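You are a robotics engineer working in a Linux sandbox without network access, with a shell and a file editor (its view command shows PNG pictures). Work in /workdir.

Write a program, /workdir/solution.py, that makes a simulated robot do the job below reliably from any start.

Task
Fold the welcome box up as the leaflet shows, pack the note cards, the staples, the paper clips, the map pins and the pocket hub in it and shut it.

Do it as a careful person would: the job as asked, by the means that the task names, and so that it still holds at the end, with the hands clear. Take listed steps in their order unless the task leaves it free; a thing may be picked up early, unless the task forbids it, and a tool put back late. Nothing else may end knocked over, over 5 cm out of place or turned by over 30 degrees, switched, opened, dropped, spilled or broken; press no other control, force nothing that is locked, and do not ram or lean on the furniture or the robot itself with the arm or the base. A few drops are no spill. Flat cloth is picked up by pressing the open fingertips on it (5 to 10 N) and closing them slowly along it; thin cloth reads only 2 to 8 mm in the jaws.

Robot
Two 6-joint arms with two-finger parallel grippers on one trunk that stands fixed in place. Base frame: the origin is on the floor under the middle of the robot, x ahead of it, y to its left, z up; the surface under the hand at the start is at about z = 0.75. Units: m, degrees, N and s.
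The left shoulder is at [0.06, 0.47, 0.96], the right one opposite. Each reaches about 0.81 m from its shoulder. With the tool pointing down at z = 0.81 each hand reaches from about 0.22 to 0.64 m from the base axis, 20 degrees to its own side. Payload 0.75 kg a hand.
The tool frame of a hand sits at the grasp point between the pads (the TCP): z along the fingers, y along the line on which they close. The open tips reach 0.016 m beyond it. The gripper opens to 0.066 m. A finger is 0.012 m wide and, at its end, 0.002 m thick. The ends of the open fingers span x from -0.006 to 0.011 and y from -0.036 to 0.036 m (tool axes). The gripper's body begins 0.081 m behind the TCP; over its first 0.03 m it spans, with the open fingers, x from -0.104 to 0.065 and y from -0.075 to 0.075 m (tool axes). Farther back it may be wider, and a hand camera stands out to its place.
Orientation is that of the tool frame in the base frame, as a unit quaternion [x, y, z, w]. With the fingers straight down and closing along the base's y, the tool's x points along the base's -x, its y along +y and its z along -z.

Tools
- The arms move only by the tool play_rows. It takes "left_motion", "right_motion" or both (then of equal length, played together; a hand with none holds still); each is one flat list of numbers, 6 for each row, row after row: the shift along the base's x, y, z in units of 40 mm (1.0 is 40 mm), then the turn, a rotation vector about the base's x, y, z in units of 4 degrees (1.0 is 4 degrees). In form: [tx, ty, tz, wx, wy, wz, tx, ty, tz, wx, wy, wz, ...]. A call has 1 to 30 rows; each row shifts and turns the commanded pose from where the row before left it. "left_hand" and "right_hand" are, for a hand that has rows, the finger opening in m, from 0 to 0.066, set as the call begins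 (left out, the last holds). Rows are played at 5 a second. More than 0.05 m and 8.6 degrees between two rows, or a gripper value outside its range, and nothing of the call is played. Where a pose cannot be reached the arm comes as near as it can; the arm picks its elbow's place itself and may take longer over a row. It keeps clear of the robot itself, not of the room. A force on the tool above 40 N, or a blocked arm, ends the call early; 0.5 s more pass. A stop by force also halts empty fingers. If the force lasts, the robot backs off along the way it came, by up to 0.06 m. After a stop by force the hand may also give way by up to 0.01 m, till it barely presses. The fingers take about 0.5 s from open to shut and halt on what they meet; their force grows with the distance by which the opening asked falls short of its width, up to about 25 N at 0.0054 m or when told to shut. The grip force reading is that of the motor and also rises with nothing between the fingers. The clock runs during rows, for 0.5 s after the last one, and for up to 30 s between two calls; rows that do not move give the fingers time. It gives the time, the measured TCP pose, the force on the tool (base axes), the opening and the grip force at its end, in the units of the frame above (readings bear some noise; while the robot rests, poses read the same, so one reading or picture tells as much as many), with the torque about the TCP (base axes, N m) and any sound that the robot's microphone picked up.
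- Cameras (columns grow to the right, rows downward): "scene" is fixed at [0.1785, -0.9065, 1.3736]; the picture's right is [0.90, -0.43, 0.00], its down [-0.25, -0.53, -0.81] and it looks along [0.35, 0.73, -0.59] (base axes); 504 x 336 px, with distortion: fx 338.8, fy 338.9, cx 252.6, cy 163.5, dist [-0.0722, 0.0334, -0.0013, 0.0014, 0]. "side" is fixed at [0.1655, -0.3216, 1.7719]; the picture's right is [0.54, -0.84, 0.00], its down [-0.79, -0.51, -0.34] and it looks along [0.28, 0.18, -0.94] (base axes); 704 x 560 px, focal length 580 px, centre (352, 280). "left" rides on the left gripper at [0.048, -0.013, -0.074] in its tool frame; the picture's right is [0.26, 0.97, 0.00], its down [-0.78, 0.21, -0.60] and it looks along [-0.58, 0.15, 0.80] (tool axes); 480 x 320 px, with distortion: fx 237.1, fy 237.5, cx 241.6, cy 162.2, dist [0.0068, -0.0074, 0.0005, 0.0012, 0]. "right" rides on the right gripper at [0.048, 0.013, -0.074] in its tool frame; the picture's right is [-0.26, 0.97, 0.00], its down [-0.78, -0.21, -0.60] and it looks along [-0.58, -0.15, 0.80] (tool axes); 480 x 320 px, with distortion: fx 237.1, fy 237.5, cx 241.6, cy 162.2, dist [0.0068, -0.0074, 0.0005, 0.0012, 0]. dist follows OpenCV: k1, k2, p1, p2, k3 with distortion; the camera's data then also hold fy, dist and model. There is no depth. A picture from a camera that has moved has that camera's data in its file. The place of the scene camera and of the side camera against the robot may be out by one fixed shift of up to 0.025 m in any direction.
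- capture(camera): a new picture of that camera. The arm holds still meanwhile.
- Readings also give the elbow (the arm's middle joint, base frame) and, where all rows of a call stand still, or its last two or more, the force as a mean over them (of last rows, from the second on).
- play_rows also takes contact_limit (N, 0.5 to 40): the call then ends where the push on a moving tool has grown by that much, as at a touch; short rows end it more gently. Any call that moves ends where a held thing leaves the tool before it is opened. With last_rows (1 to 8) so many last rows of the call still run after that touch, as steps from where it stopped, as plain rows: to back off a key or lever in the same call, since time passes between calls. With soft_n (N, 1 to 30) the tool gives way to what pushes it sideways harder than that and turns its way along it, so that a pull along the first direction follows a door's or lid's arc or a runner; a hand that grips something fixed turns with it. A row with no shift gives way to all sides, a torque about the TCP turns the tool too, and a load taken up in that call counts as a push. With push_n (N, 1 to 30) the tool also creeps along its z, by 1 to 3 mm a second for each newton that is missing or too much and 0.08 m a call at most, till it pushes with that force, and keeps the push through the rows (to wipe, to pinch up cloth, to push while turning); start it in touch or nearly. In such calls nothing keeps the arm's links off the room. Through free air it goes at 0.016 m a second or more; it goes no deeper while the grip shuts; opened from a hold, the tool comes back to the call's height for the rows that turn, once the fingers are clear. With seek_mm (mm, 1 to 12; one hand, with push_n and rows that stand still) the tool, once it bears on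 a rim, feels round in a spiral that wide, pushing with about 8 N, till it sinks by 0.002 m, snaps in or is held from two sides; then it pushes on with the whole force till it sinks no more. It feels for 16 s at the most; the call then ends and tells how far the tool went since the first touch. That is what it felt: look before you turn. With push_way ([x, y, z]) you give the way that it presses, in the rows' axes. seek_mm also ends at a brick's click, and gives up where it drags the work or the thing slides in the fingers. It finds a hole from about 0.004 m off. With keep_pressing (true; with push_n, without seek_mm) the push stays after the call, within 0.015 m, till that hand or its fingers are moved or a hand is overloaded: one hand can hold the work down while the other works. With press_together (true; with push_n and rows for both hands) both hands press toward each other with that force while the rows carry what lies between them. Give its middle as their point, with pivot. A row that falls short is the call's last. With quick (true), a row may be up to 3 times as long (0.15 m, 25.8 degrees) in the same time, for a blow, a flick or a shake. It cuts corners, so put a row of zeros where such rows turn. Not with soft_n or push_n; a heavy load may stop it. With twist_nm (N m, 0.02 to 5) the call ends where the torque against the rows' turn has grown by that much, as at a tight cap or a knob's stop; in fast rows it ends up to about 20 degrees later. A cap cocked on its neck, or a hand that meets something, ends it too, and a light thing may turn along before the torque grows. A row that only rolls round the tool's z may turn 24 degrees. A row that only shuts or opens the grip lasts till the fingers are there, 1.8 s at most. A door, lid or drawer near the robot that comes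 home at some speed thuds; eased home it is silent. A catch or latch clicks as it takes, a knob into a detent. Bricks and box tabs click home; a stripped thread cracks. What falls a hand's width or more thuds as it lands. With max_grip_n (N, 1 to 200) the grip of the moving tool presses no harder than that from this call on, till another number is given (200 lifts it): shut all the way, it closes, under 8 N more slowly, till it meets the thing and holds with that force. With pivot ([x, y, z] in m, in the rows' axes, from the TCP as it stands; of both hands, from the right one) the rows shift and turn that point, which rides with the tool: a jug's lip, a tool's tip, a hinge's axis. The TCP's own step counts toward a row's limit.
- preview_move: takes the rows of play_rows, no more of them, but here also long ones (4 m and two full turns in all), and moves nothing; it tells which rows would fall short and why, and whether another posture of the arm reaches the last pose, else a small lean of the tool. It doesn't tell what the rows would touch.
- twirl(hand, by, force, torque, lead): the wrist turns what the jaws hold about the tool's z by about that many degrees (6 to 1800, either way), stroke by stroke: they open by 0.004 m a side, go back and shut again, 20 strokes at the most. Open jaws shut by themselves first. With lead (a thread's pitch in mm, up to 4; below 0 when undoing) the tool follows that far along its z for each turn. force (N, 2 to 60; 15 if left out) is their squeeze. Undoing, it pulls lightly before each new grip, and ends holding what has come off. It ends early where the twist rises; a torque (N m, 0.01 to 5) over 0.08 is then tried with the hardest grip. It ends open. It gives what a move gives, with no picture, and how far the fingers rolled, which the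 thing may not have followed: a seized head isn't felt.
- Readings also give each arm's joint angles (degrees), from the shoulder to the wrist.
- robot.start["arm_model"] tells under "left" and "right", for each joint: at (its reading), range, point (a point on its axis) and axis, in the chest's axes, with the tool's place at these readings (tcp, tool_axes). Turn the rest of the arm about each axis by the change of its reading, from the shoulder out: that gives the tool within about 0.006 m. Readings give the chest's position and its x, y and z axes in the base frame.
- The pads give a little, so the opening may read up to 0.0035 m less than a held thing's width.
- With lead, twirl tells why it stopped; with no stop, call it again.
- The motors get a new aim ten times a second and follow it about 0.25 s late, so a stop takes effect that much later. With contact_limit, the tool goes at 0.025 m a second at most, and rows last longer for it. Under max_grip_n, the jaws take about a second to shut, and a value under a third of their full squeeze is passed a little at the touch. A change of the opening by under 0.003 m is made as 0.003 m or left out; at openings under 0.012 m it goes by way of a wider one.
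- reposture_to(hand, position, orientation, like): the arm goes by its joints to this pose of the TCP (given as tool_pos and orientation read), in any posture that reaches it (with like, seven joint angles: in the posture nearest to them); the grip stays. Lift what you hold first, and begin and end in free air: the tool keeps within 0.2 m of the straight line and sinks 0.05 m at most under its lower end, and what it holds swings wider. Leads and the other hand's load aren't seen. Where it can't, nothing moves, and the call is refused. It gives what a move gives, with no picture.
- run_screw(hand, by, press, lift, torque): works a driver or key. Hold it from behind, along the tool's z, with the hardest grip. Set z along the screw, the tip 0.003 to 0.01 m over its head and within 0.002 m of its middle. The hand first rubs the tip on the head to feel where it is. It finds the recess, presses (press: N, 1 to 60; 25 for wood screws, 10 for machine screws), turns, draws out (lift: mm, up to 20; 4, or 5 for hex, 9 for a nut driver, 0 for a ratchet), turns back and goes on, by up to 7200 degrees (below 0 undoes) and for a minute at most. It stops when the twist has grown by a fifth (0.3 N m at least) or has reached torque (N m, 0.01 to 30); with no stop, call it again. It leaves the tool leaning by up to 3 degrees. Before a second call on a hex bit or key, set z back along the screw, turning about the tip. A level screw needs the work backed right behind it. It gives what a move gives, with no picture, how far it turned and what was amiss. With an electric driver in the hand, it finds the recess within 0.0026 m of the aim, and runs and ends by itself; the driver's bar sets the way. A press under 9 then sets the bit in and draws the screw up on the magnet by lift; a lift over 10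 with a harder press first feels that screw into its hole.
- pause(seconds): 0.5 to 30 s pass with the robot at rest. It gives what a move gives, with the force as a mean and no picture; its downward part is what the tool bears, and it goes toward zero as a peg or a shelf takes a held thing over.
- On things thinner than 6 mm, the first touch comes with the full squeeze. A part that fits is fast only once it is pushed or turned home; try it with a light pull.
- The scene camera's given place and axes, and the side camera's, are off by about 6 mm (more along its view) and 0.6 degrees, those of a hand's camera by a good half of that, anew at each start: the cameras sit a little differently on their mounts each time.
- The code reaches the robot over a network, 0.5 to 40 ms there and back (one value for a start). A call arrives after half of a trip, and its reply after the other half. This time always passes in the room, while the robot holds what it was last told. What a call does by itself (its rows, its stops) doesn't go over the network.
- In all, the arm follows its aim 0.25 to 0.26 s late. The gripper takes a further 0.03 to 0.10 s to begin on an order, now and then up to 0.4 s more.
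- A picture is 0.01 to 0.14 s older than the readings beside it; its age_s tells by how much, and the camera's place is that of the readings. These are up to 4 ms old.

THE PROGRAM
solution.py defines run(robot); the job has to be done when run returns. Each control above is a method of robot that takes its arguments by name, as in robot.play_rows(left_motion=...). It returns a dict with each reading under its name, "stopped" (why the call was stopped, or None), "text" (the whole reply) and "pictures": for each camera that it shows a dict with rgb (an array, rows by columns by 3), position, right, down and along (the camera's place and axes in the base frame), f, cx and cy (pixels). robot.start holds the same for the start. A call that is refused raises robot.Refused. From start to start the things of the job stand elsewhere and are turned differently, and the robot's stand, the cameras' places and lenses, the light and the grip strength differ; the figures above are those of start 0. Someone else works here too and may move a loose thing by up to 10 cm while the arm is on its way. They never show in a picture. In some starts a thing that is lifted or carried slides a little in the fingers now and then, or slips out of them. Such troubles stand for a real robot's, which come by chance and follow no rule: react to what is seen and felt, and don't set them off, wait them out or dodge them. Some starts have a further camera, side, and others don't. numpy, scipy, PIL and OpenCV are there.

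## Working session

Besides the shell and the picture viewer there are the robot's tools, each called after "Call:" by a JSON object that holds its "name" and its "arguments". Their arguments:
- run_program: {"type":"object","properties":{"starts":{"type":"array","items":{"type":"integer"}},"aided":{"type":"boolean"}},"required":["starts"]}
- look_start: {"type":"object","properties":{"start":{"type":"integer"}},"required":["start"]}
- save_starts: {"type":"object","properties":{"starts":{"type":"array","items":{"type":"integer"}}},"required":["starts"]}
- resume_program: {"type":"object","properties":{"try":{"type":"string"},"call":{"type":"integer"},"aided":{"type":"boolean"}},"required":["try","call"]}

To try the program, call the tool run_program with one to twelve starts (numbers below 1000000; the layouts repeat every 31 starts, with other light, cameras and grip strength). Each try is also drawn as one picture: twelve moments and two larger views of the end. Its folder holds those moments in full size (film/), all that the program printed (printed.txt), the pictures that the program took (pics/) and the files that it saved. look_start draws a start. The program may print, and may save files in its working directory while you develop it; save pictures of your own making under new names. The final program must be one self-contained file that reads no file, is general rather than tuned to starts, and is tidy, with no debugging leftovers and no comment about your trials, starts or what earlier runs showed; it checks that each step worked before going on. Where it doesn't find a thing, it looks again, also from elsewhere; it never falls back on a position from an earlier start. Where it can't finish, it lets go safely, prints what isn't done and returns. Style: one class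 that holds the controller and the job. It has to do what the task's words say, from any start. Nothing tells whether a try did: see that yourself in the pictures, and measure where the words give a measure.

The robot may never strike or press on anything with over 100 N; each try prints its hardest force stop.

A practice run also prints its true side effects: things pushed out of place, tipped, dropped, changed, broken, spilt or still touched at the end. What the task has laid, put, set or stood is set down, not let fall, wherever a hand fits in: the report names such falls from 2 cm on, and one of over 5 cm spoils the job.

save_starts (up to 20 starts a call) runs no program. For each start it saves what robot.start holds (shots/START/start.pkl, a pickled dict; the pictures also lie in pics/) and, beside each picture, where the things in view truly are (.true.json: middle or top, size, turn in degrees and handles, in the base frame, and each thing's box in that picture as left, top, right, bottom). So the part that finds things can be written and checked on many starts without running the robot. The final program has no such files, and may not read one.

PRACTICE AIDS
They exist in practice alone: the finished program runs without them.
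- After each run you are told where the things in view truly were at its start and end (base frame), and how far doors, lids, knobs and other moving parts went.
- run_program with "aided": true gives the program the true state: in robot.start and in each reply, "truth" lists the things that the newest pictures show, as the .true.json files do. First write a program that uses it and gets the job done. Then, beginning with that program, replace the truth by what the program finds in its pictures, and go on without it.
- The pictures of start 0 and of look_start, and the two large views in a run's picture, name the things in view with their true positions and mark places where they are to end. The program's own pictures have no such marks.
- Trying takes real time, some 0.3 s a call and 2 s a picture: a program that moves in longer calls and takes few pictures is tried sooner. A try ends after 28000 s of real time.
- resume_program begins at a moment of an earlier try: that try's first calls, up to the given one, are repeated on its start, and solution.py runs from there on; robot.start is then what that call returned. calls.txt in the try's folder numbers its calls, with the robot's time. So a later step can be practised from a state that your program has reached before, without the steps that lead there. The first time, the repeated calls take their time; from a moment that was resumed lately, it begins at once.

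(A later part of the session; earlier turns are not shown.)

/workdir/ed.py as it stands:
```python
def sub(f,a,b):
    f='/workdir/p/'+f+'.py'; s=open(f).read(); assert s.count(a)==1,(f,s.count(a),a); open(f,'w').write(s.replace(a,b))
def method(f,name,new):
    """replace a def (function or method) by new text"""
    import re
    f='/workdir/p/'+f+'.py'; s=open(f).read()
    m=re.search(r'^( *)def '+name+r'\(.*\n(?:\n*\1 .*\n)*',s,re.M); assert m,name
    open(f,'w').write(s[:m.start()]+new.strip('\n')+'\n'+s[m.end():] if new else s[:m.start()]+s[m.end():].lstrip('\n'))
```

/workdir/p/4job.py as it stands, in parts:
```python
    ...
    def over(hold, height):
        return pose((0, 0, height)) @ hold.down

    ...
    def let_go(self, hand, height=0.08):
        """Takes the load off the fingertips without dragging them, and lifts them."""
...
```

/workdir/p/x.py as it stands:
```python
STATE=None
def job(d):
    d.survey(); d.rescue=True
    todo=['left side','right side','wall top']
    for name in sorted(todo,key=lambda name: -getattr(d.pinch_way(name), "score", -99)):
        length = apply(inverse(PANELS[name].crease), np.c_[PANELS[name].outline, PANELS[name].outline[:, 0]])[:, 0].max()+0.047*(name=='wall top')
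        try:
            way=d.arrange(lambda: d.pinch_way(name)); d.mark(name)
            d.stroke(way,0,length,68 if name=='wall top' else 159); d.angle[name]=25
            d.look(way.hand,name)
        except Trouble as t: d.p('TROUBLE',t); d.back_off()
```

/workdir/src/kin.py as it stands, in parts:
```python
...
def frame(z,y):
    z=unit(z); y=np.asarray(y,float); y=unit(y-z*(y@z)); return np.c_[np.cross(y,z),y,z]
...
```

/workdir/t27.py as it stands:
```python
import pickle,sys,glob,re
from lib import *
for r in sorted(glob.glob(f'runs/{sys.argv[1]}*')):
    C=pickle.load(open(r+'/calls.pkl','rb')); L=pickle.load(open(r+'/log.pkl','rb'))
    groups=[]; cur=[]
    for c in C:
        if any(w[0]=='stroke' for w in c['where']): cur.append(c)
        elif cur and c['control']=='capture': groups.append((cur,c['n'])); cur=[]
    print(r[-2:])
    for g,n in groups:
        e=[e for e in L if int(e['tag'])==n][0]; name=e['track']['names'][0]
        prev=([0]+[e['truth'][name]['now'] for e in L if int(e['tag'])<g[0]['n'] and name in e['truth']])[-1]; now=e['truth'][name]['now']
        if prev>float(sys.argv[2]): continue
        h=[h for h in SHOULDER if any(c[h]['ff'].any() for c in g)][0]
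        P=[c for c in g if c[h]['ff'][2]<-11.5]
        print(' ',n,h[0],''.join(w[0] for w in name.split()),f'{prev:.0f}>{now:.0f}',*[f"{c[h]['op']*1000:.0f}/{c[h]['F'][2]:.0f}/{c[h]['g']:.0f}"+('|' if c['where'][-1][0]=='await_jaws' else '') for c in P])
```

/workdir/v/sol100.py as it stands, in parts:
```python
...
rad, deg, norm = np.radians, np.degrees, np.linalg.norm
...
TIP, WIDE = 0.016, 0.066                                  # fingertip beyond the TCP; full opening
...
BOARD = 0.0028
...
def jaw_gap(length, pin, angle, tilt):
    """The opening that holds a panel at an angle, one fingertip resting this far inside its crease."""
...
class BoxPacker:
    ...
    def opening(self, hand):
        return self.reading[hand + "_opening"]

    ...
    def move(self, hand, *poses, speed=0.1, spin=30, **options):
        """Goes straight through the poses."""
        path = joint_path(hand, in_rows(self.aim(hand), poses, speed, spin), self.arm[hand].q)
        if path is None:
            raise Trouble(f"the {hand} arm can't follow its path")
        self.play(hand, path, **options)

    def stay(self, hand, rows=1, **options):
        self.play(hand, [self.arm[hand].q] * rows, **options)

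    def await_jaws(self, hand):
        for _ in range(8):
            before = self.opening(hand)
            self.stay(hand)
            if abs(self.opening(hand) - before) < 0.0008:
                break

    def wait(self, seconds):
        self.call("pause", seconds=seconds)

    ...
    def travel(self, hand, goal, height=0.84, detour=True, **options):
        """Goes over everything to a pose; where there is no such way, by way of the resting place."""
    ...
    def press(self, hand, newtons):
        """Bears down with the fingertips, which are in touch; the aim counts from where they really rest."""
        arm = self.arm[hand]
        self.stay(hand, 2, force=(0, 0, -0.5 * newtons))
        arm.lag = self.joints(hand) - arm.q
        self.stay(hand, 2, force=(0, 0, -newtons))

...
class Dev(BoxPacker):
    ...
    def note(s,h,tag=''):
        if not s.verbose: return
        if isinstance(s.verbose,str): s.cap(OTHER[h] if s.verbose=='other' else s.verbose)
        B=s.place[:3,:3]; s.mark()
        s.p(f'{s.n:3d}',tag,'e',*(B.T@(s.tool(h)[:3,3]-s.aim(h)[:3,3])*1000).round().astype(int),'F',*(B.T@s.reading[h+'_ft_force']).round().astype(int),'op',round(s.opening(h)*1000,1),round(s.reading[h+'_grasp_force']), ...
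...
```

Call:
{"name": "run_program", "arguments": {"starts": [31,66,69,71,73], "aided": true}}

```text
start 31: the program ran to its end; ended at 235 s after 96 calls; force stops 1, the hardest at 44 N; side effects: none; picture: runs/110_start31/film.png
truly, at the start (base frame, m): welcome box middle [0.347, -0.19, 0.751], turned 152.0 degrees; note cards middle [0.362, 0.132, 0.763], turned 91.0 degrees; welcome box inside top [0.346, -0.191, 0.753], turned 152.0 degrees; staples middle [0.447, 0.101, 0.762], turned 176.0 degrees; paper clips middle [0.447, 0.167, 0.764], turned -179.0 degrees; map pins middle [0.544, 0.094, 0.764], turned 174.0 degrees; pocket hub middle [0.544, 0.162, 0.762], turned -180.0 degrees; welcome box front wall middle [0.396, -0.096, 0.751], turned to -0.0 degrees (shut 90.0, open 0.0); welcome box wall top middle [0.409, -0.072, 0.751], turned to -0.0 degrees (shut 90.0, open 0.0); welcome box right front ear middle [0.286, -0.036, 0.751], turned to -0.0 degrees (shut 90.0, open 0.0); welcome box right side middle [0.236, -0.131, 0.751], turned to 0.0 degrees (shut 90.0, open 0.0); welcome box inner wall middle [0.422, -0.048, 0.751], turned to -0.0 degrees (shut 90.0, open 0.0); welcome box left front ear middle [0.508, -0.154, 0.751], turned to -0.0 degrees (shut 90.0, open 0.0); welcome box back wall middle [0.297, -0.283, 0.751], turned to -0.0 degrees (shut 90.0, open 0.0); welcome box left side middle [0.458, -0.249, 0.751], turned to 0.0 degrees (shut 90.0, open 0.0); welcome box right back ear middle [0.187, -0.224, 0.751], turned to 0.0 degrees (shut 90.0, open 0.0)
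truly, at the end (base frame, m): welcome box middle [0.339, -0.461, 0.752], turned 147.0 degrees; note cards middle [0.362, 0.132, 0.763], turned 91.0 degrees; welcome box inside top [0.338, -0.463, 0.753], turned 147.0 degrees; staples middle [0.447, 0.101, 0.762], turned 176.0 degrees; paper clips middle [0.447, 0.167, 0.764], turned -179.0 degrees; map pins middle [0.544, 0.094, 0.764], turned 174.0 degrees; pocket hub middle [0.544, 0.162, 0.762], turned -180.0 degrees; welcome box wall top middle [0.412, -0.35, 0.752], turned to 0.7 degrees (shut 90.0, open 0.0); welcome box front wall middle [0.397, -0.373, 0.752], turned to -0.0 degrees (shut 90.0, open 0.0); welcome box inner wall middle [0.427, -0.328, 0.752], turned to 0.2 degrees (shut 90.0, open 0.0); welcome box right front ear middle [0.293, -0.303, 0.752], turned to 0.0 degrees (shut 90.0, open 0.0); welcome box left front ear middle [0.503, -0.44, 0.752], turned to 0.0 degrees (shut 90.0, open 0.0); welcome box right side middle [0.234, -0.393, 0.752], turned to 0.0 degrees (shut 90.0, open 0.0); welcome box left side middle [0.444, -0.53, 0.752], turned to 0.1 degrees (shut 90.0, open 0.0); welcome box back wall middle [0.281, -0.55, 0.751], turned to 0.0 degrees (shut 90.0, open 0.0); welcome box right back ear middle [0.176, -0.481, 0.752], turned to 0.0 degrees (shut 90.0, open 0.0)
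truly, parts that move: welcome box front wall turns from 90 (shut) to 0 (open) degrees: -0 at the start, -0.1 to 0.1 on the way, -0 at the end; welcome box wall top turns from 90 (shut) to 0 (open) degrees: -0 at the start, -0 to 6.7 on the way, 0.7 at the end; welcome box right front ear turns from 90 (shut) to 0 (open) degrees: -0 at the start, -0 to -0 on the way, 0 at the end; welcome box right side turns from 90 (shut) to 0 (open) degrees: 0 at the start, 0 to 0 on the way, 0 at the end; welcome box inner wall turns from 90 (shut) to 0 (open) degrees: -0 at the start, -0 to 5.9 on the way, 0.2 at the end; welcome box left front ear turns from 90 (shut) to 0 (open) degrees: -0 at the start, -0 to -0 on the way, 0 at the end; welcome box back wall turns from 90 (shut) to 0 (open) degrees: -0 at the start, -0 to -0 on the way, 0 at the end; welcome box left side turns from 90 (shut) to 0 (open) degrees: 0 at the start, 0 to 13.5 on the way, 0.1 at the end

start 66: the program ran to its end; ended at 302 s after 123 calls; force stops 0; side effects: none; picture: runs/110_start66/film.png
truly, at the start (base frame, m): welcome box middle [0.356, -0.099, 0.751], turned 137.0 degrees; note cards middle [0.5, 0.336, 0.763], turned 58.0 degrees; welcome box inside top [0.355, -0.1, 0.753], turned 137.0 degrees; staples middle [0.554, 0.264, 0.762], turned 143.0 degrees; paper clips middle [0.59, 0.32, 0.764], turned 148.0 degrees; map pins middle [0.632, 0.206, 0.764], turned 141.0 degrees; pocket hub middle [0.669, 0.263, 0.762], turned 147.0 degrees; welcome box front wall middle [0.429, -0.022, 0.751], turned to -0.0 degrees (shut 90.0, open 0.0); welcome box right side middle [0.265, -0.012, 0.751], turned to 0.0 degrees (shut 90.0, open 0.0); welcome box right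 front ear middle [0.339, 0.066, 0.751], turned to -0.0 degrees (shut 90.0, open 0.0); welcome box wall top middle [0.448, -0.002, 0.751], turned to -0.0 degrees (shut 90.0, open 0.0); welcome box inner wall middle [0.466, 0.018, 0.751], turned to -0.0 degrees (shut 90.0, open 0.0); welcome box back wall middle [0.284, -0.176, 0.751], turned to -0.0 degrees (shut 90.0, open 0.0); welcome box right back ear middle [0.193, -0.089, 0.751], turned to 0.0 degrees (shut 90.0, open 0.0); welcome box left side middle [0.448, -0.185, 0.751], turned to 0.0 degrees (shut 90.0, open 0.0); welcome box left front ear middle [0.521, -0.107, 0.751], turned to -0.0 degrees (shut 90.0, open 0.0)
truly, at the end (base frame, m): welcome box middle [0.374, 0.036, 0.752], turned 140.0 degrees; note cards middle [0.5, 0.336, 0.763], turned 58.0 degrees; welcome box inside top [0.373, 0.035, 0.753], turned 140.0 degrees; staples middle [0.554, 0.264, 0.762], turned 143.0 degrees; paper clips middle [0.59, 0.32, 0.764], turned 148.0 degrees; map pins middle [0.632, 0.206, 0.764], turned 141.0 degrees; pocket hub middle [0.669, 0.263, 0.762], turned 147.0 degrees; welcome box right front ear middle [0.346, 0.199, 0.752], turned to 0.0 degrees (shut 90.0, open 0.0); welcome box front wall middle [0.441, 0.118, 0.752], turned to -0.0 degrees (shut 90.0, open 0.0); welcome box wall top middle [0.459, 0.139, 0.752], turned to 0.5 degrees (shut 90.0, open 0.0); welcome box right side middle [0.277, 0.117, 0.752], turned to 0.5 degrees (shut 90.0, open 0.0); welcome box inner wall middle [0.476, 0.159, 0.752], turned to 0.0 degrees (shut 90.0, open 0.0); welcome box left front ear middle [0.537, 0.04, 0.762], turned to -0.0 degrees (shut 90.0, open 0.0); welcome box right back ear middle [0.21, 0.036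, 0.752], turned to 0.1 degrees (shut 90.0, open 0.0); welcome box left side middle [0.468, -0.043, 0.762], turned to 26.1 degrees (shut 90.0, open 0.0); welcome box back wall middle [0.306, -0.045, 0.752], turned to 0.0 degrees (shut 90.0, open 0.0)
truly, parts that move: welcome box front wall turns from 90 (shut) to 0 (open) degrees: -0 at the start, -0.1 to 0.2 on the way, -0 at the end; welcome box right side turns from 90 (shut) to 0 (open) degrees: 0 at the start, 0 to 1.8 on the way, 0.5 at the end; welcome box right front ear turns from 90 (shut) to 0 (open) degrees: -0 at the start, -0 to -0 on the way, 0 at the end; welcome box wall top turns from 90 (shut) to 0 (open) degrees: -0 at the start, -0 to 0.5 on the way, 0.5 at the end; welcome box inner wall turns from 90 (shut) to 0 (open) degrees: -0 at the start, -0 to -0 on the way, 0 at the end; welcome box back wall turns from 90 (shut) to 0 (open) degrees: -0 at the start, -0 to -0 on the way, 0 at the end; welcome box right back ear turns from 90 (shut) to 0 (open) degrees: 0 at the start, 0 to 0.1 on the way, 0.1 at the end; welcome box left side turns from 90 (shut) to 0 (open) degrees: 0 at the start, 0 to 50.8 on the way, 26.1 at the end
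  return _nanquantile_unchecked(

start 69: the program ran to its end; ended at 286 s after 122 calls; force stops 0; side effects: none; picture: runs/110_start69/film.png
truly, at the start (base frame, m): welcome box middle [0.452, -0.203, 0.751], turned 160.0 degrees; note cards middle [0.547, 0.265, 0.763], turned -26.0 degrees; welcome box inside top [0.452, -0.205, 0.753], turned 160.0 degrees; staples middle [0.481, 0.203, 0.762], turned 59.0 degrees; paper clips middle [0.539, 0.173, 0.764], turned 64.0 degrees; map pins middle [0.43, 0.121, 0.764], turned 57.0 degrees; pocket hub middle [0.49, 0.089, 0.762], turned 63.0 degrees; welcome box right side middle [0.334, -0.16, 0.751], turned to 0.0 degrees (shut 90.0, open 0.0); welcome box right front ear middle [0.372, -0.059, 0.751], turned to -0.0 degrees (shut 90.0, open 0.0); welcome box right back ear middle [0.298, -0.259, 0.751], turned to 0.0 degrees (shut 90.0, open 0.0); welcome box front wall middle [0.489, -0.104, 0.751], turned to -0.0 degrees (shut 90.0, open 0.0); welcome box wall top middle [0.498, -0.078, 0.751], turned to -0.0 degrees (shut 90.0, open 0.0); welcome box inner wall middle [0.508, -0.053, 0.751], turned to -0.0 degrees (shut 90.0, open 0.0); welcome box back wall middle [0.416, -0.303, 0.751], turned to -0.0 degrees (shut 90.0, open 0.0); goods tray middle [0.499, 0.179, 0.754], turned -29.0 degrees; welcome box right lid wing middle [0.271, -0.36, 0.751], turned to 0.0 degrees (shut 90.0, open 0.0)
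truly, at the end (base frame, m): welcome box middle [0.44, -0.271, 0.752], turned 158.0 degrees; note cards middle [0.547, 0.265, 0.763], turned -26.0 degrees; welcome box inside top [0.44, -0.272, 0.753], turned 158.0 degrees; staples middle [0.481, 0.203, 0.762], turned 59.0 degrees; paper clips middle [0.539, 0.173, 0.764], turned 64.0 degrees; map pins middle [0.43, 0.121, 0.764], turned 57.0 degrees; pocket hub middle [0.49, 0.089, 0.762], turned 63.0 degrees; welcome box front wall middle [0.48, -0.173, 0.752], turned to -1.2 degrees (shut 90.0, open 0.0); welcome box wall top middle [0.49, -0.147, 0.752], turned to 7.4 degrees (shut 90.0, open 0.0); welcome box inner wall middle [0.5, -0.123, 0.757], turned to 4.7 degrees (shut 90.0, open 0.0); welcome box left side middle [0.557, -0.318, 0.754], turned to 4.4 degrees (shut 90.0, open 0.0); welcome box left front ear middle [0.597, -0.218, 0.754], turned to -0.0 degrees (shut 90.0, open 0.0); welcome box right side middle [0.324, -0.224, 0.752], turned to 0.4 degrees (shut 90.0, open 0.0); welcome box right front ear middle [0.364, -0.124, 0.753], turned to 0.0 degrees (shut 90.0, open 0.0); welcome box back wall middle [0.401, -0.369, 0.752], turned to 0.1 degrees (shut 90.0, open 0.0); box leaflet middle [0.708, -0.349, 0.883], turned -106.0 degrees
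truly, parts that move: welcome box right side turns from 90 (shut) to 0 (open) degrees: 0 at the start, 0 to 2 on the way, 0.4 at the end; welcome box right front ear turns from 90 (shut) to 0 (open) degrees: -0 at the start, -0 to -0 on the way, 0 at the end; welcome box right back ear turns from 90 (shut) to 0 (open) degrees: 0 at the start, 0 to 0.1 on the way, 0.1 at the end; welcome box front wall turns from 90 (shut) to 0 (open) degrees: -0 at the start, -3.3 to 0.1 on the way, -1.2 at the end; welcome box wall top turns from 90 (shut) to 0 (open) degrees: -0 at the start, -0 to 27.5 on the way, 7.4 at the end; welcome box inner wall turns from 90 (shut) to 0 (open) degrees: -0 at the start, -0 to 15 on the way, 4.7 at the end; welcome box back wall turns from 90 (shut) to 0 (open) degrees: -0 at the start, -0 to 0.1 on the way, 0.1 at the end; welcome box right lid wing turns from 90 (shut) to 0 (open) degrees: 0 at the start, 0 to 0.2 on the way, 0.2 at the end

start 71: the program ran to its end; ended at 264 s after 101 calls; force stops 0; side effects: none; picture: runs/110_start71/film.png
truly, at the start (base frame, m): welcome box middle [0.336, -0.223, 0.751], turned -166.0 degrees; note cards middle [0.459, 0.167, 0.763], turned 36.0 degrees; welcome box inside top [0.336, -0.225, 0.753], turned -166.0 degrees; staples middle [0.483, 0.079, 0.762], turned 121.0 degrees; paper clips middle [0.537, 0.117, 0.764], turned 126.0 degrees; map pins middle [0.532, -0.004, 0.764], turned 119.0 degrees; pocket hub middle [0.588, 0.035, 0.762], turned 125.0 degrees; welcome box front wall middle [0.311, -0.12, 0.751], turned to -0.0 degrees (shut 90.0, open 0.0); welcome box wall top middle [0.305, -0.093, 0.751], turned to -0.0 degrees (shut 90.0, open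 0.0); welcome box inner wall middle [0.298, -0.067, 0.751], turned to 0.0 degrees (shut 90.0, open 0.0); goods tray middle [0.513, 0.084, 0.754], turned 33.0 degrees; welcome box left front ear middle [0.433, -0.089, 0.751], turned to -0.0 degrees (shut 90.0, open 0.0); welcome box right front ear middle [0.189, -0.148, 0.751], turned to -0.0 degrees (shut 90.0, open 0.0); welcome box left side middle [0.458, -0.193, 0.751], turned to 0.0 degrees (shut 90.0, open 0.0); welcome box right side middle [0.214, -0.252, 0.751], turned to 0.0 degrees (shut 90.0, open 0.0); welcome box back wall middle [0.361, -0.326, 0.751], turned to -0.0 degrees (shut 90.0, open 0.0)
truly, at the end (base frame, m): welcome box middle [0.295, -0.109, 0.752], turned -163.0 degrees; note cards middle [0.459, 0.167, 0.763], turned 36.0 degrees; welcome box inside top [0.295, -0.111, 0.753], turned -163.0 degrees; staples middle [0.483, 0.079, 0.762], turned 121.0 degrees; paper clips middle [0.537, 0.117, 0.764], turned 126.0 degrees; map pins middle [0.532, -0.004, 0.764], turned 119.0 degrees; pocket hub middle [0.588, 0.035, 0.762], turned 125.0 degrees; welcome box left side middle [0.415, -0.073, 0.756], turned to 9.5 degrees (shut 90.0, open 0.0); welcome box front wall middle [0.264, -0.008, 0.752], turned to 0.1 degrees (shut 90.0, open 0.0); welcome box left front ear middle [0.384, 0.03, 0.755], turned to 0.0 degrees (shut 90.0, open 0.0); welcome box wall top middle [0.256, 0.018, 0.752], turned to 7.7 degrees (shut 90.0, open 0.0); welcome box left back ear middle [0.445, -0.174, 0.756], turned to 0.1 degrees (shut 90.0, open 0.0); welcome box back wall middle [0.325, -0.211, 0.752], turned to -0.0 degrees (shut 90.0, open 0.0); welcome box inner wall middle [0.249, 0.043, 0.757],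 turned to 4.2 degrees (shut 90.0, open 0.0); welcome box right side middle [0.174, -0.146, 0.752], turned to 0.0 degrees (shut 90.0, open 0.0); welcome box right front ear middle [0.144, -0.043, 0.752], turned to 0.0 degrees (shut 90.0, open 0.0)
truly, parts that move: welcome box front wall turns from 90 (shut) to 0 (open) degrees: -0 at the start, -2.8 to 0.1 on the way, 0.1 at the end; welcome box wall top turns from 90 (shut) to 0 (open) degrees: -0 at the start, -0 to 27.8 on the way, 7.7 at the end; welcome box inner wall turns from 90 (shut) to 0 (open) degrees: 0 at the start, 0 to 14.3 on the way, 4.2 at the end; welcome box left front ear turns from 90 (shut) to 0 (open) degrees: -0 at the start, -0 to -0 on the way, 0 at the end; welcome box right front ear turns from 90 (shut) to 0 (open) degrees: -0 at the start, -0 to -0 on the way, 0 at the end; welcome box left side turns from 90 (shut) to 0 (open) degrees: 0 at the start, 0 to 24.8 on the way, 9.5 at the end; welcome box right side turns from 90 (shut) to 0 (open) degrees: 0 at the start, 0 to 0 on the way, 0 at the end; welcome box back wall turns from 90 (shut) to 0 (open) degrees: -0 at the start, -0 to 0.1 on the way, -0 at the end
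  return _nanquantile_unchecked(

start 73: the program ran to its end; ended at 294 s after 122 calls; force stops 0; side effects: none; picture: runs/110_start73/film.png
truly, at the start (base frame, m): welcome box middle [0.484, -0.318, 0.751], turned 31.0 degrees; note cards middle [0.48, 0.163, 0.763], turned 78.0 degrees; welcome box inside top [0.483, -0.317, 0.753], turned 31.0 degrees; staples middle [0.556, 0.113, 0.762], turned 163.0 degrees; paper clips middle [0.571, 0.178, 0.764], turned 168.0 degrees; map pins middle [0.648, 0.084, 0.764], turned 161.0 degrees; pocket hub middle [0.664, 0.15, 0.762], turned 167.0 degrees; welcome box lid middle [0.379, -0.14, 0.751], turned to -0.0 degrees (shut 90.0, open 0.0); welcome box back wall middle [0.43, -0.227, 0.751], turned to -0.0 degrees (shut 90.0, open 0.0); welcome box left lid wing middle [0.278, -0.196, 0.751], turned to 0.0 degrees (shut 90.0, open 0.0); welcome box left back ear middle [0.323, -0.291, 0.751], turned to 0.0 degrees (shut 90.0, open 0.0); welcome box lid flap middle [0.331, -0.058, 0.751], turned to 0.0 degrees (shut 90.0, open 0.0); welcome box right lid wing middle [0.477, -0.079, 0.751], turned to 0.0 degrees (shut 90.0, open 0.0); welcome box right back ear middle [0.539, -0.164, 0.751], turned to 0.0 degrees (shut 90.0, open 0.0); welcome box left side middle [0.376, -0.382, 0.751], turned to 0.0 degrees (shut 90.0, open 0.0); welcome box right side middle [0.592, -0.254, 0.751], turned to 0.0 degrees (shut 90.0, open 0.0)
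truly, at the end (base frame, m): welcome box middle [0.444, -0.573, 0.752], turned 24.0 degrees; note cards middle [0.48, 0.163, 0.763], turned 78.0 degrees; welcome box inside top [0.443, -0.571, 0.753], turned 24.0 degrees; staples middle [0.556, 0.113, 0.762], turned 163.0 degrees; paper clips middle [0.571, 0.178, 0.764], turned 168.0 degrees; map pins middle [0.648, 0.084, 0.764], turned 161.0 degrees; pocket hub middle [0.664, 0.15, 0.762], turned 167.0 degrees; welcome box right side middle [0.557, -0.523, 0.762], turned to 25.9 degrees (shut 90.0, open 0.0); welcome box right front ear middle [0.6, -0.622, 0.762], turned to 0.1 degrees (shut 90.0, open 0.0); welcome box front wall middle [0.487, -0.67, 0.752], turned to 0.2 degrees (shut 90.0, open 0.0); welcome box right back ear middle [0.515, -0.427, 0.762], turned to 0.1 degrees (shut 90.0, open 0.0); welcome box wall top middle [0.497, -0.695, 0.753], turned to 16.8 degrees (shut 90.0, open 0.0); welcome box inner wall middle [0.508, -0.718, 0.761], turned to 1.0 degrees (shut 90.0, open 0.0); welcome box back wall middle [0.402, -0.476, 0.752], turned to -0.0 degrees (shut 90.0, open 0.0); welcome box left side middle [0.331, -0.622, 0.761], turned to 23.2 degrees (shut 90.0, open 0.0); welcome box left front ear middle [0.374, -0.721, 0.761], turned to 0.1 degrees (shut 90.0, open 0.0)
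truly, parts that move: welcome box lid turns from 90 (shut) to 0 (open) degrees: -0 at the start, -0 to -0 on the way, -0 at the end; welcome box back wall turns from 90 (shut) to 0 (open) degrees: -0 at the start, -0.1 to 0.1 on the way, -0 at the end; welcome box left lid wing turns from 90 (shut) to 0 (open) degrees: 0 at the start, 0 to 0.6 on the way, 0.6 at the end; welcome box left back ear turns from 90 (shut) to 0 (open) degrees: 0 at the start, 0 to 1.3 on the way, 1.1 at the end; welcome box lid flap turns from 90 (shut) to 0 (open) degrees: 0 at the start, 0 to 0 on the way, 0 at the end; welcome box right lid wing turns from 90 (shut) to 0 (open) degrees: 0 at the start, 0 to 0 on the way, 0 at the end; welcome box right back ear turns from 90 (shut) to 0 (open) degrees: 0 at the start, 0 to 0.1 on the way, 0.1 at the end; welcome box left side turns from 90 (shut) to 0 (open) degrees: 0 at the start, 0 to 55 on the way, 23.2 at the end
```

```bash
cd /workdir && python3 t27.py 110 12; ./oo
```

```text
31
  69 r ls 0>0 66/10/0 66/21/0 56/27/13 56/24/13| 53/21/12 40/23/0 39/30/0 39/26/0 38/25/0 38/25/0 38/24/0
66
  69 r ls 0>26 66/13/0 66/22/0 54/24/12 53/24/12| 50/22/13 50/27/15 48/27/12 46/26/9 45/25/8 45/26/8 45/26/9
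  90 r rs 0>0 66/14/0 66/26/0 52/22/12 52/24/12| 38/20/0 37/28/0 36/30/0 37/24/0 36/25/0 36/24/0 36/25/0
  123 l wt 0>0 66/10/0 65/23/0 51/29/1 51/26/1| 51/22/0 50/28/0 50/26/0 50/25/0 49/24/0 49/25/0 48/28/0
69
  67 r ls 0>4 66/10/0 65/24/0 56/24/12 56/28/12| 54/17/11 37/27/0 36/26/0 36/29/0 37/23/0 36/26/0 36/26/0
  88 r rs 0>0 66/14/1 65/23/0 49/29/12 49/30/12| 38/17/0 36/28/0 35/30/0 36/24/0 36/25/0 35/23/0 36/25/0
  120 r wt -0>7 65/14/0 65/26/0 55/26/13 55/29/13| 54/18/11 54/26/9 53/26/7 52/24/3 49/25/0 49/23/0 48/24/0
71
  67 r wt -0>7 66/14/0 66/26/0 54/23/7 54/25/7| 54/22/6 53/27/4 53/30/2 52/29/2 49/20/0 48/25/0 48/25/0
  101 r ls 0>10 66/7/0 65/20/0 55/20/13 55/25/12| 50/19/11 50/22/13 40/18/0 37/22/0 37/26/0 37/26/0 37/25/0
73
  88 r ls 0>23 66/12/0 65/24/0 56/26/11 56/29/11| 55/20/10 54/25/8 54/32/7 53/23/5 52/25/5 52/2/27 52/1/27 64/12/0 64/18/0 56/25/13 56/23/13| 55/23/13 54/26/14 53/26/12 51/21/8 49/24/10 44/23/11 44/23/10
  122 r rs 0>26 66/11/0 66/22/0 53/23/13 53/23/13| 49/21/13 49/26/12 45/18/13 45/30/11 45/21/11 45/24/11 45/23/12
== 110_start31 [69 re is no place where the hands get at the box arrange] [93 STOP row 2 (right hand): 44 N] [93   stroke] [real 231 cpu 29 sim 235.4 calls 96] unsure 0
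== 110_start66 [real 287 cpu 32 sim 302.0 calls 123] unsure 0
== 110_start69 (122 wt+16) [real 271 cpu 32 sim 285.6 calls 122] unsure 1
== 110_start71 (69 wt+13) [101 re is no place where the hands get at the box arrange] [real 251 cpu 34 sim 263.5 calls 101] unsure 1
== 110_start73 [63   stroke] (88 wt-17) [real 291 cpu 31 sim 293.6 calls 122] unsure 0
```

```bash
cd /workdir
python3 - <<'E'
from ed import *
method('4job','stroke','''
    def stroke(self, way, angle, length, goal):
        """One finger pins the card inside the crease; the other takes the panel by its edge and rolls it over."""
        hand, fresh, slides, reach = way.hand, angle < 8, angle > 52, length * np.cos(rad(angle))
        pin = min(1.1 * length, WIDE - reach - 0.009) if slides else min(0.019, WIDE - reach - 0.0045)
        span = min(WIDE, pin + max(0, reach) + 0.009)
        most = deg(np.arcsin(min(0.766, 0.73 * length / pin))) if slides else min(50, goal - angle - 7)
        bite = jaw_gap(length, pin, angle, 0)
        least = min(jaw_gap(length, pin, goal, most) - 0.001, length - 0.004)

        def stance(opening, tilt, z=0.0):
            return self.stance(way, pin, opening, tilt, z)

        def on_table(opening, tilt, gap=-0.001, z=0.0):
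            return self.stance(way, opening - reach - gap, opening, tilt, z + max(0, -BOARD - opening * rad(tilt)))

        if fresh:                                         # the jaws are to bite just as the outer fingertip leaves the table
            self.travel(hand, on_table(span, -4.2, 0.004, 0.025), 0.8, opening=span, max_grip_n=200)
            self.move(hand, on_table(span, -4.2, 0.004, 0.005), speed=0.06)
            self.move(hand, on_table(span, -4.2, 0.004, -0.001), on_table(span, -4.2), speed=0.012)
            self.press(hand, 24)
            self.move(hand, *map(on_table, np.linspace(span, bite, 4)[1:], (-3.4, -2.2, -1)), opening=max(least, bite - 0.02), max_grip_n=10)
        else:
            self.travel(hand, stance(span, 0, 0.012 + length * np.sin(rad(angle))), 0.8, opening=span, max_grip_n=200)
            self.move(hand, stance(span, 0, 0.004), speed=0.06)
            self.move(hand, stance(span, 0), speed=0.02)
            self.press(hand, 22)
            if not slides:
                self.move(hand, stance(bite, 0), speed=0.007, opening=max(least, bite - 0.02), max_grip_n=10)
        self.await_jaws(hand)
        self.note(hand, f"closed pin {pin:.3f}")
        down, usual = 21, np.clip(self.reading[hand + "_ft_force"][2], 21, 24)
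        extra = 0
        for tilts in np.split(most * np.linspace(0, 1, 25) ** 0.85, (5, 10, 14, 18, 22)):
            stiff = fresh and tilts[0] < 30               # a fresh crease resists most as it gives, and more when hurried
            span, grip = self.opening(hand), dict(max_grip_n=11 - tilts[-1] / 10 if length > 0.05 else 12 if stiff else 10)
            if tilts[0]:
                down = np.clip(down + 0.8 * (usual + extra - self.reading[hand + "_ft_force"][2]), 12, 21)
            extra = 5 * stiff
            if slides:
                asked = max(least, jaw_gap(length, pin, np.interp(tilts[-1], (0, most), (angle + 12, goal)), tilts[-1]) - 0.0025)
                grip = dict(opening=asked, max_grip_n=18 if tilts[-1] < most else 200)
            spans = np.linspace(span, asked + 0.002 if slides else span - 0.002, len(tilts))
            self.move(hand, *map(stance, spans, tilts), spin=5 if stiff else 30,
                      force=(0, 0, -down - extra) - way.frame[:3, 0] * max(extra, tilts[-1] / 20), **grip)
            self.note(hand, f"tilt {tilts[-1]:.0f}")
        self.wait(7)
        self.stay(hand, force=0.5 * self.arm[hand].force)
        span = min(WIDE, self.opening(hand) + 0.008)
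        self.move(hand, *[stance(span, most)] * 2, opening=span, max_grip_n=200, force=(0, 0, -7))
        self.move(hand, *[stance(WIDE, t) for t in np.linspace(most, 0, 9)[1:]], opening=WIDE, spin=40)
        self.let_go(hand, 0.055)
''')
E
sed -i "s/68 if name/57 if name/" p/x.py; ./mk; grep -h TROUBLE runs/110_start73/out.txt runs/100_start64/out.txt;  grep -h NOTE runs/110_start73/out.txt runs/100_start64/out.txt | cut -c1-200
```

```text
63 TROUBLE the right arm stopped stroke/move/play
233 TROUBLE the right arm stopped fold/stroke/move/play
250 TROUBLE the right arm stopped fold_ear/move/play
282 TROUBLE the right arm stopped fold_ear/move/play
608 TROUBLE the right arm stopped fold/stroke/move/play
849 TROUBLE the note cards moved pack/pack/carry
528 NOTE heard : click, click
```

Call:
{"name": "run_program", "arguments": {"starts": [31,66,69,71], "aided": true}}

```text
start 31: the program ran to its end; ended at 271 s after 102 calls; force stops 0; side effects: none; picture: runs/111_start31/film.png
truly, at the start (base frame, m): welcome box middle [0.347, -0.19, 0.751], turned 152.0 degrees; note cards middle [0.362, 0.132, 0.763], turned 91.0 degrees; welcome box inside top [0.346, -0.191, 0.753], turned 152.0 degrees; staples middle [0.447, 0.101, 0.762], turned 176.0 degrees; paper clips middle [0.447, 0.167, 0.764], turned -179.0 degrees; map pins middle [0.544, 0.094, 0.764], turned 174.0 degrees; pocket hub middle [0.544, 0.162, 0.762], turned -180.0 degrees; welcome box front wall middle [0.396, -0.096, 0.751], turned to -0.0 degrees (shut 90.0, open 0.0); welcome box wall top middle [0.409, -0.072, 0.751], turned to -0.0 degrees (shut 90.0, open 0.0); welcome box right front ear middle [0.286, -0.036, 0.751], turned to -0.0 degrees (shut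 90.0, open 0.0); welcome box right side middle [0.236, -0.131, 0.751], turned to 0.0 degrees (shut 90.0, open 0.0); welcome box inner wall middle [0.422, -0.048, 0.751], turned to -0.0 degrees (shut 90.0, open 0.0); welcome box left front ear middle [0.508, -0.154, 0.751], turned to -0.0 degrees (shut 90.0, open 0.0); welcome box back wall middle [0.297, -0.283, 0.751], turned to -0.0 degrees (shut 90.0, open 0.0); welcome box left side middle [0.458, -0.249, 0.751], turned to 0.0 degrees (shut 90.0, open 0.0); welcome box right back ear middle [0.187, -0.224, 0.751], turned to 0.0 degrees (shut 90.0, open 0.0)
truly, at the end (base frame, m): welcome box middle [0.34, -0.457, 0.752], turned 145.0 degrees; note cards middle [0.362, 0.132, 0.763], turned 91.0 degrees; welcome box inside top [0.339, -0.458, 0.753], turned 145.0 degrees; staples middle [0.447, 0.101, 0.762], turned 176.0 degrees; paper clips middle [0.447, 0.167, 0.764], turned -179.0 degrees; map pins middle [0.544, 0.094, 0.764], turned 174.0 degrees; pocket hub middle [0.544, 0.162, 0.762], turned -180.0 degrees; welcome box left front ear middle [0.504, -0.44, 0.758], turned to -0.0 degrees (shut 90.0, open 0.0); welcome box front wall middle [0.4, -0.37, 0.752], turned to -0.0 degrees (shut 90.0, open 0.0); welcome box wall top middle [0.416, -0.348, 0.752], turned to 6.1 degrees (shut 90.0, open 0.0); welcome box inner wall middle [0.431, -0.326, 0.754], turned to -1.3 degrees (shut 90.0, open 0.0); welcome box left side middle [0.442, -0.528, 0.758], turned to 14.7 degrees (shut 90.0, open 0.0); welcome box right front ear middle [0.298, -0.297, 0.752], turned to 0.0 degrees (shut 90.0, open 0.0); welcome box right side middle [0.237, -0.385, 0.752], turned to 0.0 degrees (shut 90.0, open 0.0); welcome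 box left back ear middle [0.382, -0.614, 0.758], turned to 0.0 degrees (shut 90.0, open 0.0); welcome box back wall middle [0.279, -0.544, 0.752], turned to 0.0 degrees (shut 90.0, open 0.0)
truly, parts that move: welcome box front wall turns from 90 (shut) to 0 (open) degrees: -0 at the start, -0.1 to 0.1 on the way, -0 at the end; welcome box wall top turns from 90 (shut) to 0 (open) degrees: -0 at the start, -0 to 22.3 on the way, 6.1 at the end; welcome box right front ear turns from 90 (shut) to 0 (open) degrees: -0 at the start, -0 to 0.1 on the way, 0 at the end; welcome box right side turns from 90 (shut) to 0 (open) degrees: 0 at the start, 0 to 0 on the way, 0 at the end; welcome box inner wall turns from 90 (shut) to 0 (open) degrees: -0 at the start, -1.3 to 14.7 on the way, -1.3 at the end; welcome box left front ear turns from 90 (shut) to 0 (open) degrees: -0 at the start, -0 to -0 on the way, -0 at the end; welcome box back wall turns from 90 (shut) to 0 (open) degrees: -0 at the start, -0 to -0 on the way, 0 at the end; welcome box left side turns from 90 (shut) to 0 (open) degrees: 0 at the start, 0 to 38 on the way, 14.7 at the end

start 66: the program ran to its end; ended at 318 s after 123 calls; force stops 0; side effects: none; picture: runs/111_start66/film.png
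truly, at the start (base frame, m): welcome box middle [0.356, -0.099, 0.751], turned 137.0 degrees; note cards middle [0.5, 0.336, 0.763], turned 58.0 degrees; welcome box inside top [0.355, -0.1, 0.753], turned 137.0 degrees; staples middle [0.554, 0.264, 0.762], turned 143.0 degrees; paper clips middle [0.59, 0.32, 0.764], turned 148.0 degrees; map pins middle [0.632, 0.206, 0.764], turned 141.0 degrees; pocket hub middle [0.669, 0.263, 0.762], turned 147.0 degrees; welcome box front wall middle [0.429, -0.022, 0.751], turned to -0.0 degrees (shut 90.0, open 0.0); welcome box right side middle [0.265, -0.012, 0.751], turned to 0.0 degrees (shut 90.0, open 0.0); welcome box right front ear middle [0.339, 0.066, 0.751], turned to -0.0 degrees (shut 90.0, open 0.0); welcome box wall top middle [0.448, -0.002, 0.751], turned to -0.0 degrees (shut 90.0, open 0.0); welcome box inner wall middle [0.466, 0.018, 0.751], turned to -0.0 degrees (shut 90.0, open 0.0); welcome box back wall middle [0.284, -0.176, 0.751], turned to -0.0 degrees (shut 90.0, open 0.0); welcome box right back ear middle [0.193, -0.089, 0.751], turned to 0.0 degrees (shut 90.0, open 0.0); welcome box left side middle [0.448, -0.185, 0.751], turned to 0.0 degrees (shut 90.0, open 0.0); welcome box left front ear middle [0.521, -0.107, 0.751], turned to -0.0 degrees (shut 90.0, open 0.0)
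truly, at the end (base frame, m): welcome box middle [0.373, 0.041, 0.752], turned 139.0 degrees; note cards middle [0.5, 0.336, 0.763], turned 58.0 degrees; welcome box inside top [0.372, 0.04, 0.753], turned 139.0 degrees; staples middle [0.554, 0.264, 0.762], turned 143.0 degrees; paper clips middle [0.59, 0.32, 0.764], turned 148.0 degrees; map pins middle [0.632, 0.206, 0.764], turned 141.0 degrees; pocket hub middle [0.669, 0.263, 0.762], turned 147.0 degrees; welcome box right front ear middle [0.349, 0.205, 0.754], turned to 0.1 degrees (shut 90.0, open 0.0); welcome box front wall middle [0.443, 0.121, 0.752], turned to -0.0 degrees (shut 90.0, open 0.0); welcome box inner wall middle [0.477, 0.16, 0.763], turned to 9.5 degrees (shut 90.0, open 0.0); welcome box wall top middle [0.461, 0.141, 0.752], turned to 15.4 degrees (shut 90.0, open 0.0); welcome box right side middle [0.279, 0.124, 0.754], turned to 5.7 degrees (shut 90.0, open 0.0); welcome box left front ear middle [0.536, 0.041, 0.762], turned to 0.0 degrees (shut 90.0, open 0.0); welcome box right back ear middle [0.209, 0.045, 0.754], turned to 0.0 degrees (shut 90.0, open 0.0); welcome box back wall middle [0.303, -0.038, 0.752], turned to 0.0 degrees (shut 90.0, open 0.0); welcome box left side middle [0.466, -0.04, 0.762], turned to 25.8 degrees (shut 90.0, open 0.0)
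truly, parts that move: welcome box front wall turns from 90 (shut) to 0 (open) degrees: -0 at the start, -0.1 to 0.1 on the way, -0 at the end; welcome box right side turns from 90 (shut) to 0 (open) degrees: 0 at the start, 0 to 15 on the way, 5.7 at the end; welcome box right front ear turns from 90 (shut) to 0 (open) degrees: -0 at the start, -0 to 0.1 on the way, 0.1 at the end; welcome box wall top turns from 90 (shut) to 0 (open) degrees: -0 at the start, -0 to 34.5 on the way, 15.4 at the end; welcome box inner wall turns from 90 (shut) to 0 (open) degrees: -0 at the start, -0 to 25.2 on the way, 9.5 at the end; welcome box back wall turns from 90 (shut) to 0 (open) degrees: -0 at the start, -0 to -0 on the way, 0 at the end; welcome box right back ear turns from 90 (shut) to 0 (open) degrees: 0 at the start, 0 to 0 on the way, 0 at the end; welcome box left side turns from 90 (shut) to 0 (open) degrees: 0 at the start, 0 to 51.8 on the way, 25.8 at the end
  return _nanquantile_unchecked(

start 69: the program ran to its end; ended at 305 s after 122 calls; force stops 0; side effects: none; picture: runs/111_start69/film.png
truly, at the start (base frame, m): welcome box middle [0.452, -0.203, 0.751], turned 160.0 degrees; note cards middle [0.547, 0.265, 0.763], turned -26.0 degrees; welcome box inside top [0.452, -0.205, 0.753], turned 160.0 degrees; staples middle [0.481, 0.203, 0.762], turned 59.0 degrees; paper clips middle [0.539, 0.173, 0.764], turned 64.0 degrees; map pins middle [0.43, 0.121, 0.764], turned 57.0 degrees; pocket hub middle [0.49, 0.089, 0.762], turned 63.0 degrees; welcome box right side middle [0.334, -0.16, 0.751], turned to 0.0 degrees (shut 90.0, open 0.0); welcome box right front ear middle [0.372, -0.059, 0.751], turned to -0.0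 degrees (shut 90.0, open 0.0); welcome box right back ear middle [0.298, -0.259, 0.751], turned to 0.0 degrees (shut 90.0, open 0.0); welcome box front wall middle [0.489, -0.104, 0.751], turned to -0.0 degrees (shut 90.0, open 0.0); welcome box wall top middle [0.498, -0.078, 0.751], turned to -0.0 degrees (shut 90.0, open 0.0); welcome box inner wall middle [0.508, -0.053, 0.751], turned to -0.0 degrees (shut 90.0, open 0.0); welcome box back wall middle [0.416, -0.303, 0.751], turned to -0.0 degrees (shut 90.0, open 0.0); goods tray middle [0.499, 0.179, 0.754], turned -29.0 degrees; welcome box right lid wing middle [0.271, -0.36, 0.751], turned to 0.0 degrees (shut 90.0, open 0.0)
truly, at the end (base frame, m): welcome box middle [0.438, -0.293, 0.752], turned 158.0 degrees; note cards middle [0.547, 0.265, 0.763], turned -26.0 degrees; welcome box inside top [0.437, -0.295, 0.753], turned 158.0 degrees; staples middle [0.481, 0.203, 0.762], turned 59.0 degrees; paper clips middle [0.539, 0.173, 0.764], turned 64.0 degrees; map pins middle [0.43, 0.121, 0.764], turned 57.0 degrees; pocket hub middle [0.49, 0.089, 0.762], turned 63.0 degrees; welcome box front wall middle [0.477, -0.195, 0.752], turned to -0.0 degrees (shut 90.0, open 0.0); welcome box wall top middle [0.488, -0.17, 0.753], turned to 18.6 degrees (shut 90.0, open 0.0); welcome box inner wall middle [0.497, -0.146, 0.761], turned to -1.2 degrees (shut 90.0, open 0.0); welcome box left side middle [0.554, -0.34, 0.756], turned to 9.6 degrees (shut 90.0, open 0.0); welcome box left front ear middle [0.594, -0.241, 0.756], turned to -0.0 degrees (shut 90.0, open 0.0); welcome box right side middle [0.321, -0.246, 0.753], turned to 3.6 degrees (shut 90.0, open 0.0); welcome box right front ear middle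 [0.362, -0.147, 0.753], turned to 0.0 degrees (shut 90.0, open 0.0); welcome box back wall middle [0.398, -0.391, 0.752], turned to 0.0 degrees (shut 90.0, open 0.0); box leaflet middle [0.708, -0.349, 0.883], turned -106.0 degrees
truly, parts that move: welcome box right side turns from 90 (shut) to 0 (open) degrees: 0 at the start, 0 to 14.3 on the way, 3.6 at the end; welcome box right front ear turns from 90 (shut) to 0 (open) degrees: -0 at the start, -0 to -0 on the way, 0 at the end; welcome box right back ear turns from 90 (shut) to 0 (open) degrees: 0 at the start, 0 to 0 on the way, 0 at the end; welcome box front wall turns from 90 (shut) to 0 (open) degrees: -0 at the start, -0.3 to -0 on the way, -0 at the end; welcome box wall top turns from 90 (shut) to 0 (open) degrees: -0 at the start, -0 to 39.5 on the way, 18.6 at the end; welcome box inner wall turns from 90 (shut) to 0 (open) degrees: -0 at the start, -1.2 to 14.8 on the way, -1.2 at the end; welcome box back wall turns from 90 (shut) to 0 (open) degrees: -0 at the start, -0 to -0 on the way, 0 at the end; welcome box right lid wing turns from 90 (shut) to 0 (open) degrees: 0 at the start, 0 to 0 on the way, 0 at the end

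start 71: the program ran to its end; ended at 271 s after 99 calls; force stops 0; side effects: none; picture: runs/111_start71/film.png
truly, at the start (base frame, m): welcome box middle [0.336, -0.223, 0.751], turned -166.0 degrees; note cards middle [0.459, 0.167, 0.763], turned 36.0 degrees; welcome box inside top [0.336, -0.225, 0.753], turned -166.0 degrees; staples middle [0.483, 0.079, 0.762], turned 121.0 degrees; paper clips middle [0.537, 0.117, 0.764], turned 126.0 degrees; map pins middle [0.532, -0.004, 0.764], turned 119.0 degrees; pocket hub middle [0.588, 0.035, 0.762], turned 125.0 degrees; welcome box front wall middle [0.311, -0.12, 0.751], turned to -0.0 degrees (shut 90.0, open 0.0); welcome box wall top middle [0.305, -0.093, 0.751], turned to -0.0 degrees (shut 90.0, open 0.0); welcome box inner wall middle [0.298, -0.067, 0.751], turned to 0.0 degrees (shut 90.0, open 0.0); goods tray middle [0.513, 0.084, 0.754], turned 33.0 degrees; welcome box left front ear middle [0.433, -0.089, 0.751], turned to -0.0 degrees (shut 90.0, open 0.0); welcome box right front ear middle [0.189, -0.148, 0.751], turned to -0.0 degrees (shut 90.0, open 0.0); welcome box left side middle [0.458, -0.193, 0.751], turned to 0.0 degrees (shut 90.0, open 0.0); welcome box right side middle [0.214, -0.252, 0.751], turned to 0.0 degrees (shut 90.0, open 0.0); welcome box back wall middle [0.361, -0.326, 0.751], turned to -0.0 degrees (shut 90.0, open 0.0)
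truly, at the end (base frame, m): welcome box middle [0.291, -0.108, 0.752], turned -167.0 degrees; note cards middle [0.459, 0.167, 0.763], turned 36.0 degrees; welcome box inside top [0.291, -0.11, 0.753], turned -167.0 degrees; staples middle [0.483, 0.079, 0.762], turned 121.0 degrees; paper clips middle [0.537, 0.117, 0.764], turned 126.0 degrees; map pins middle [0.532, -0.004, 0.764], turned 119.0 degrees; pocket hub middle [0.588, 0.035, 0.762], turned 125.0 degrees; welcome box left side middle [0.412, -0.081, 0.759], turned to 18.8 degrees (shut 90.0, open 0.0); welcome box left front ear middle [0.389, 0.023, 0.759], turned to 0.0 degrees (shut 90.0, open 0.0); welcome box front wall middle [0.268, -0.005, 0.752], turned to 0.0 degrees (shut 90.0, open 0.0); welcome box left back ear middle [0.435, -0.184, 0.759], turned to 0.1 degrees (shut 90.0, open 0.0); welcome box back wall middle [0.314, -0.212, 0.751], turned to -0.0 degrees (shut 90.0, open 0.0); welcome box wall top middle [0.262, 0.022, 0.752], turned to 5.0 degrees (shut 90.0, open 0.0); welcome box inner wall middle [0.256, 0.047, 0.758], turned to 9.1 degrees (shut 90.0, open 0.0); welcome box right side middle [0.168, -0.136, 0.752], turned to 0.0 degrees (shut 90.0, open 0.0); welcome box right front ear middle [0.145, -0.031, 0.752], turned to 0.1 degrees (shut 90.0, open 0.0)
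truly, parts that move: welcome box front wall turns from 90 (shut) to 0 (open) degrees: -0 at the start, -2.3 to -0 on the way, 0 at the end; welcome box wall top turns from 90 (shut) to 0 (open) degrees: -0 at the start, -0 to 21.4 on the way, 5 at the end; welcome box inner wall turns from 90 (shut) to 0 (open) degrees: 0 at the start, 0 to 23.4 on the way, 9.1 at the end; welcome box left front ear turns from 90 (shut) to 0 (open) degrees: -0 at the start, -0 to -0 on the way, 0 at the end; welcome box right front ear turns from 90 (shut) to 0 (open) degrees: -0 at the start, -0 to 0.1 on the way, 0.1 at the end; welcome box left side turns from 90 (shut) to 0 (open) degrees: 0 at the start, 0 to 43.2 on the way, 18.8 at the end; welcome box right side turns from 90 (shut) to 0 (open) degrees: 0 at the start, 0 to 0 on the way, 0 at the end; welcome box back wall turns from 90 (shut) to 0 (open) degrees: -0 at the start, -0 to 0.1 on the way, -0 at the end
  return _nanquantile_unchecked(
```

```bash
cd /workdir && python3 t27.py 111 12; ./oo
```

```text
31
  69 r ls 0>15 66/12/0 66/20/0 58/26/8 58/24/8| 58/29/10 56/35/10 55/29/10 39/17/0 37/27/0 37/26/0 37/26/0
  102 r wt -0>6 66/12/0 65/23/0 58/19/8 58/22/8| 58/24/8 57/28/7 56/39/5 51/20/0 50/22/0 50/22/0 50/22/0
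66
  69 r ls 0>26 66/14/0 66/23/0 59/22/8 59/24/8| 58/28/10 57/30/12 56/30/11 53/23/8 50/25/7 45/24/6 44/24/8
  90 r rs 0>6 66/12/0 65/26/0 59/24/8 59/26/8| 58/25/10 39/30/0 38/33/0 39/23/0 38/26/0 38/25/0 38/24/0
  123 l wt 0>15 66/10/0 65/24/0 61/25/9 61/27/9| 60/33/8 59/28/6 58/31/6 56/23/6 55/24/6 54/25/5 54/25/4
69
  67 r ls 0>10 66/10/0 65/28/0 59/23/9 59/26/9| 58/24/9 57/27/10 41/29/0 41/30/0 41/24/0 41/25/0 41/24/0
  88 r rs 0>4 66/16/0 66/28/0 56/28/8 56/27/9| 55/34/10 40/23/0 38/35/0 39/24/0 39/23/0 38/26/0 38/24/0
  120 r wt -0>19 66/13/0 66/24/0 59/23/8 59/26/8| 58/25/6 57/28/8 57/29/5 54/19/6 50/24/6 51/26/6 51/26/6
71
  67 r wt -0>5 66/14/0 65/26/0 58/22/9 57/24/9| 57/27/7 56/31/9 55/33/6 53/22/6 47/22/0 47/24/0 47/24/0
  99 r ls 0>19 66/14/0 65/25/0 59/23/9 59/26/10| 58/26/9 57/28/10 56/33/11 50/16/6 39/27/0 39/25/0 39/25/0
== 111_start31 [69 re is no place where the hands get at the box arrange] (102 wt+10) [real 267 cpu 35 sim 271.0 calls 102] unsure 0
== 111_start66 (90 rs+17) (123 wt+8 iw-10) [real 307 cpu 36 sim 318.4 calls 123] unsure 0
== 111_start69 (67 ls+11) [real 299 cpu 36 sim 305.2 calls 122] unsure 1
== 111_start71 (67 iw-9) (99 ls-6) [99 re is no place where the hands get at the box arrange] [real 268 cpu 37 sim 271.4 calls 99] unsure 0
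```

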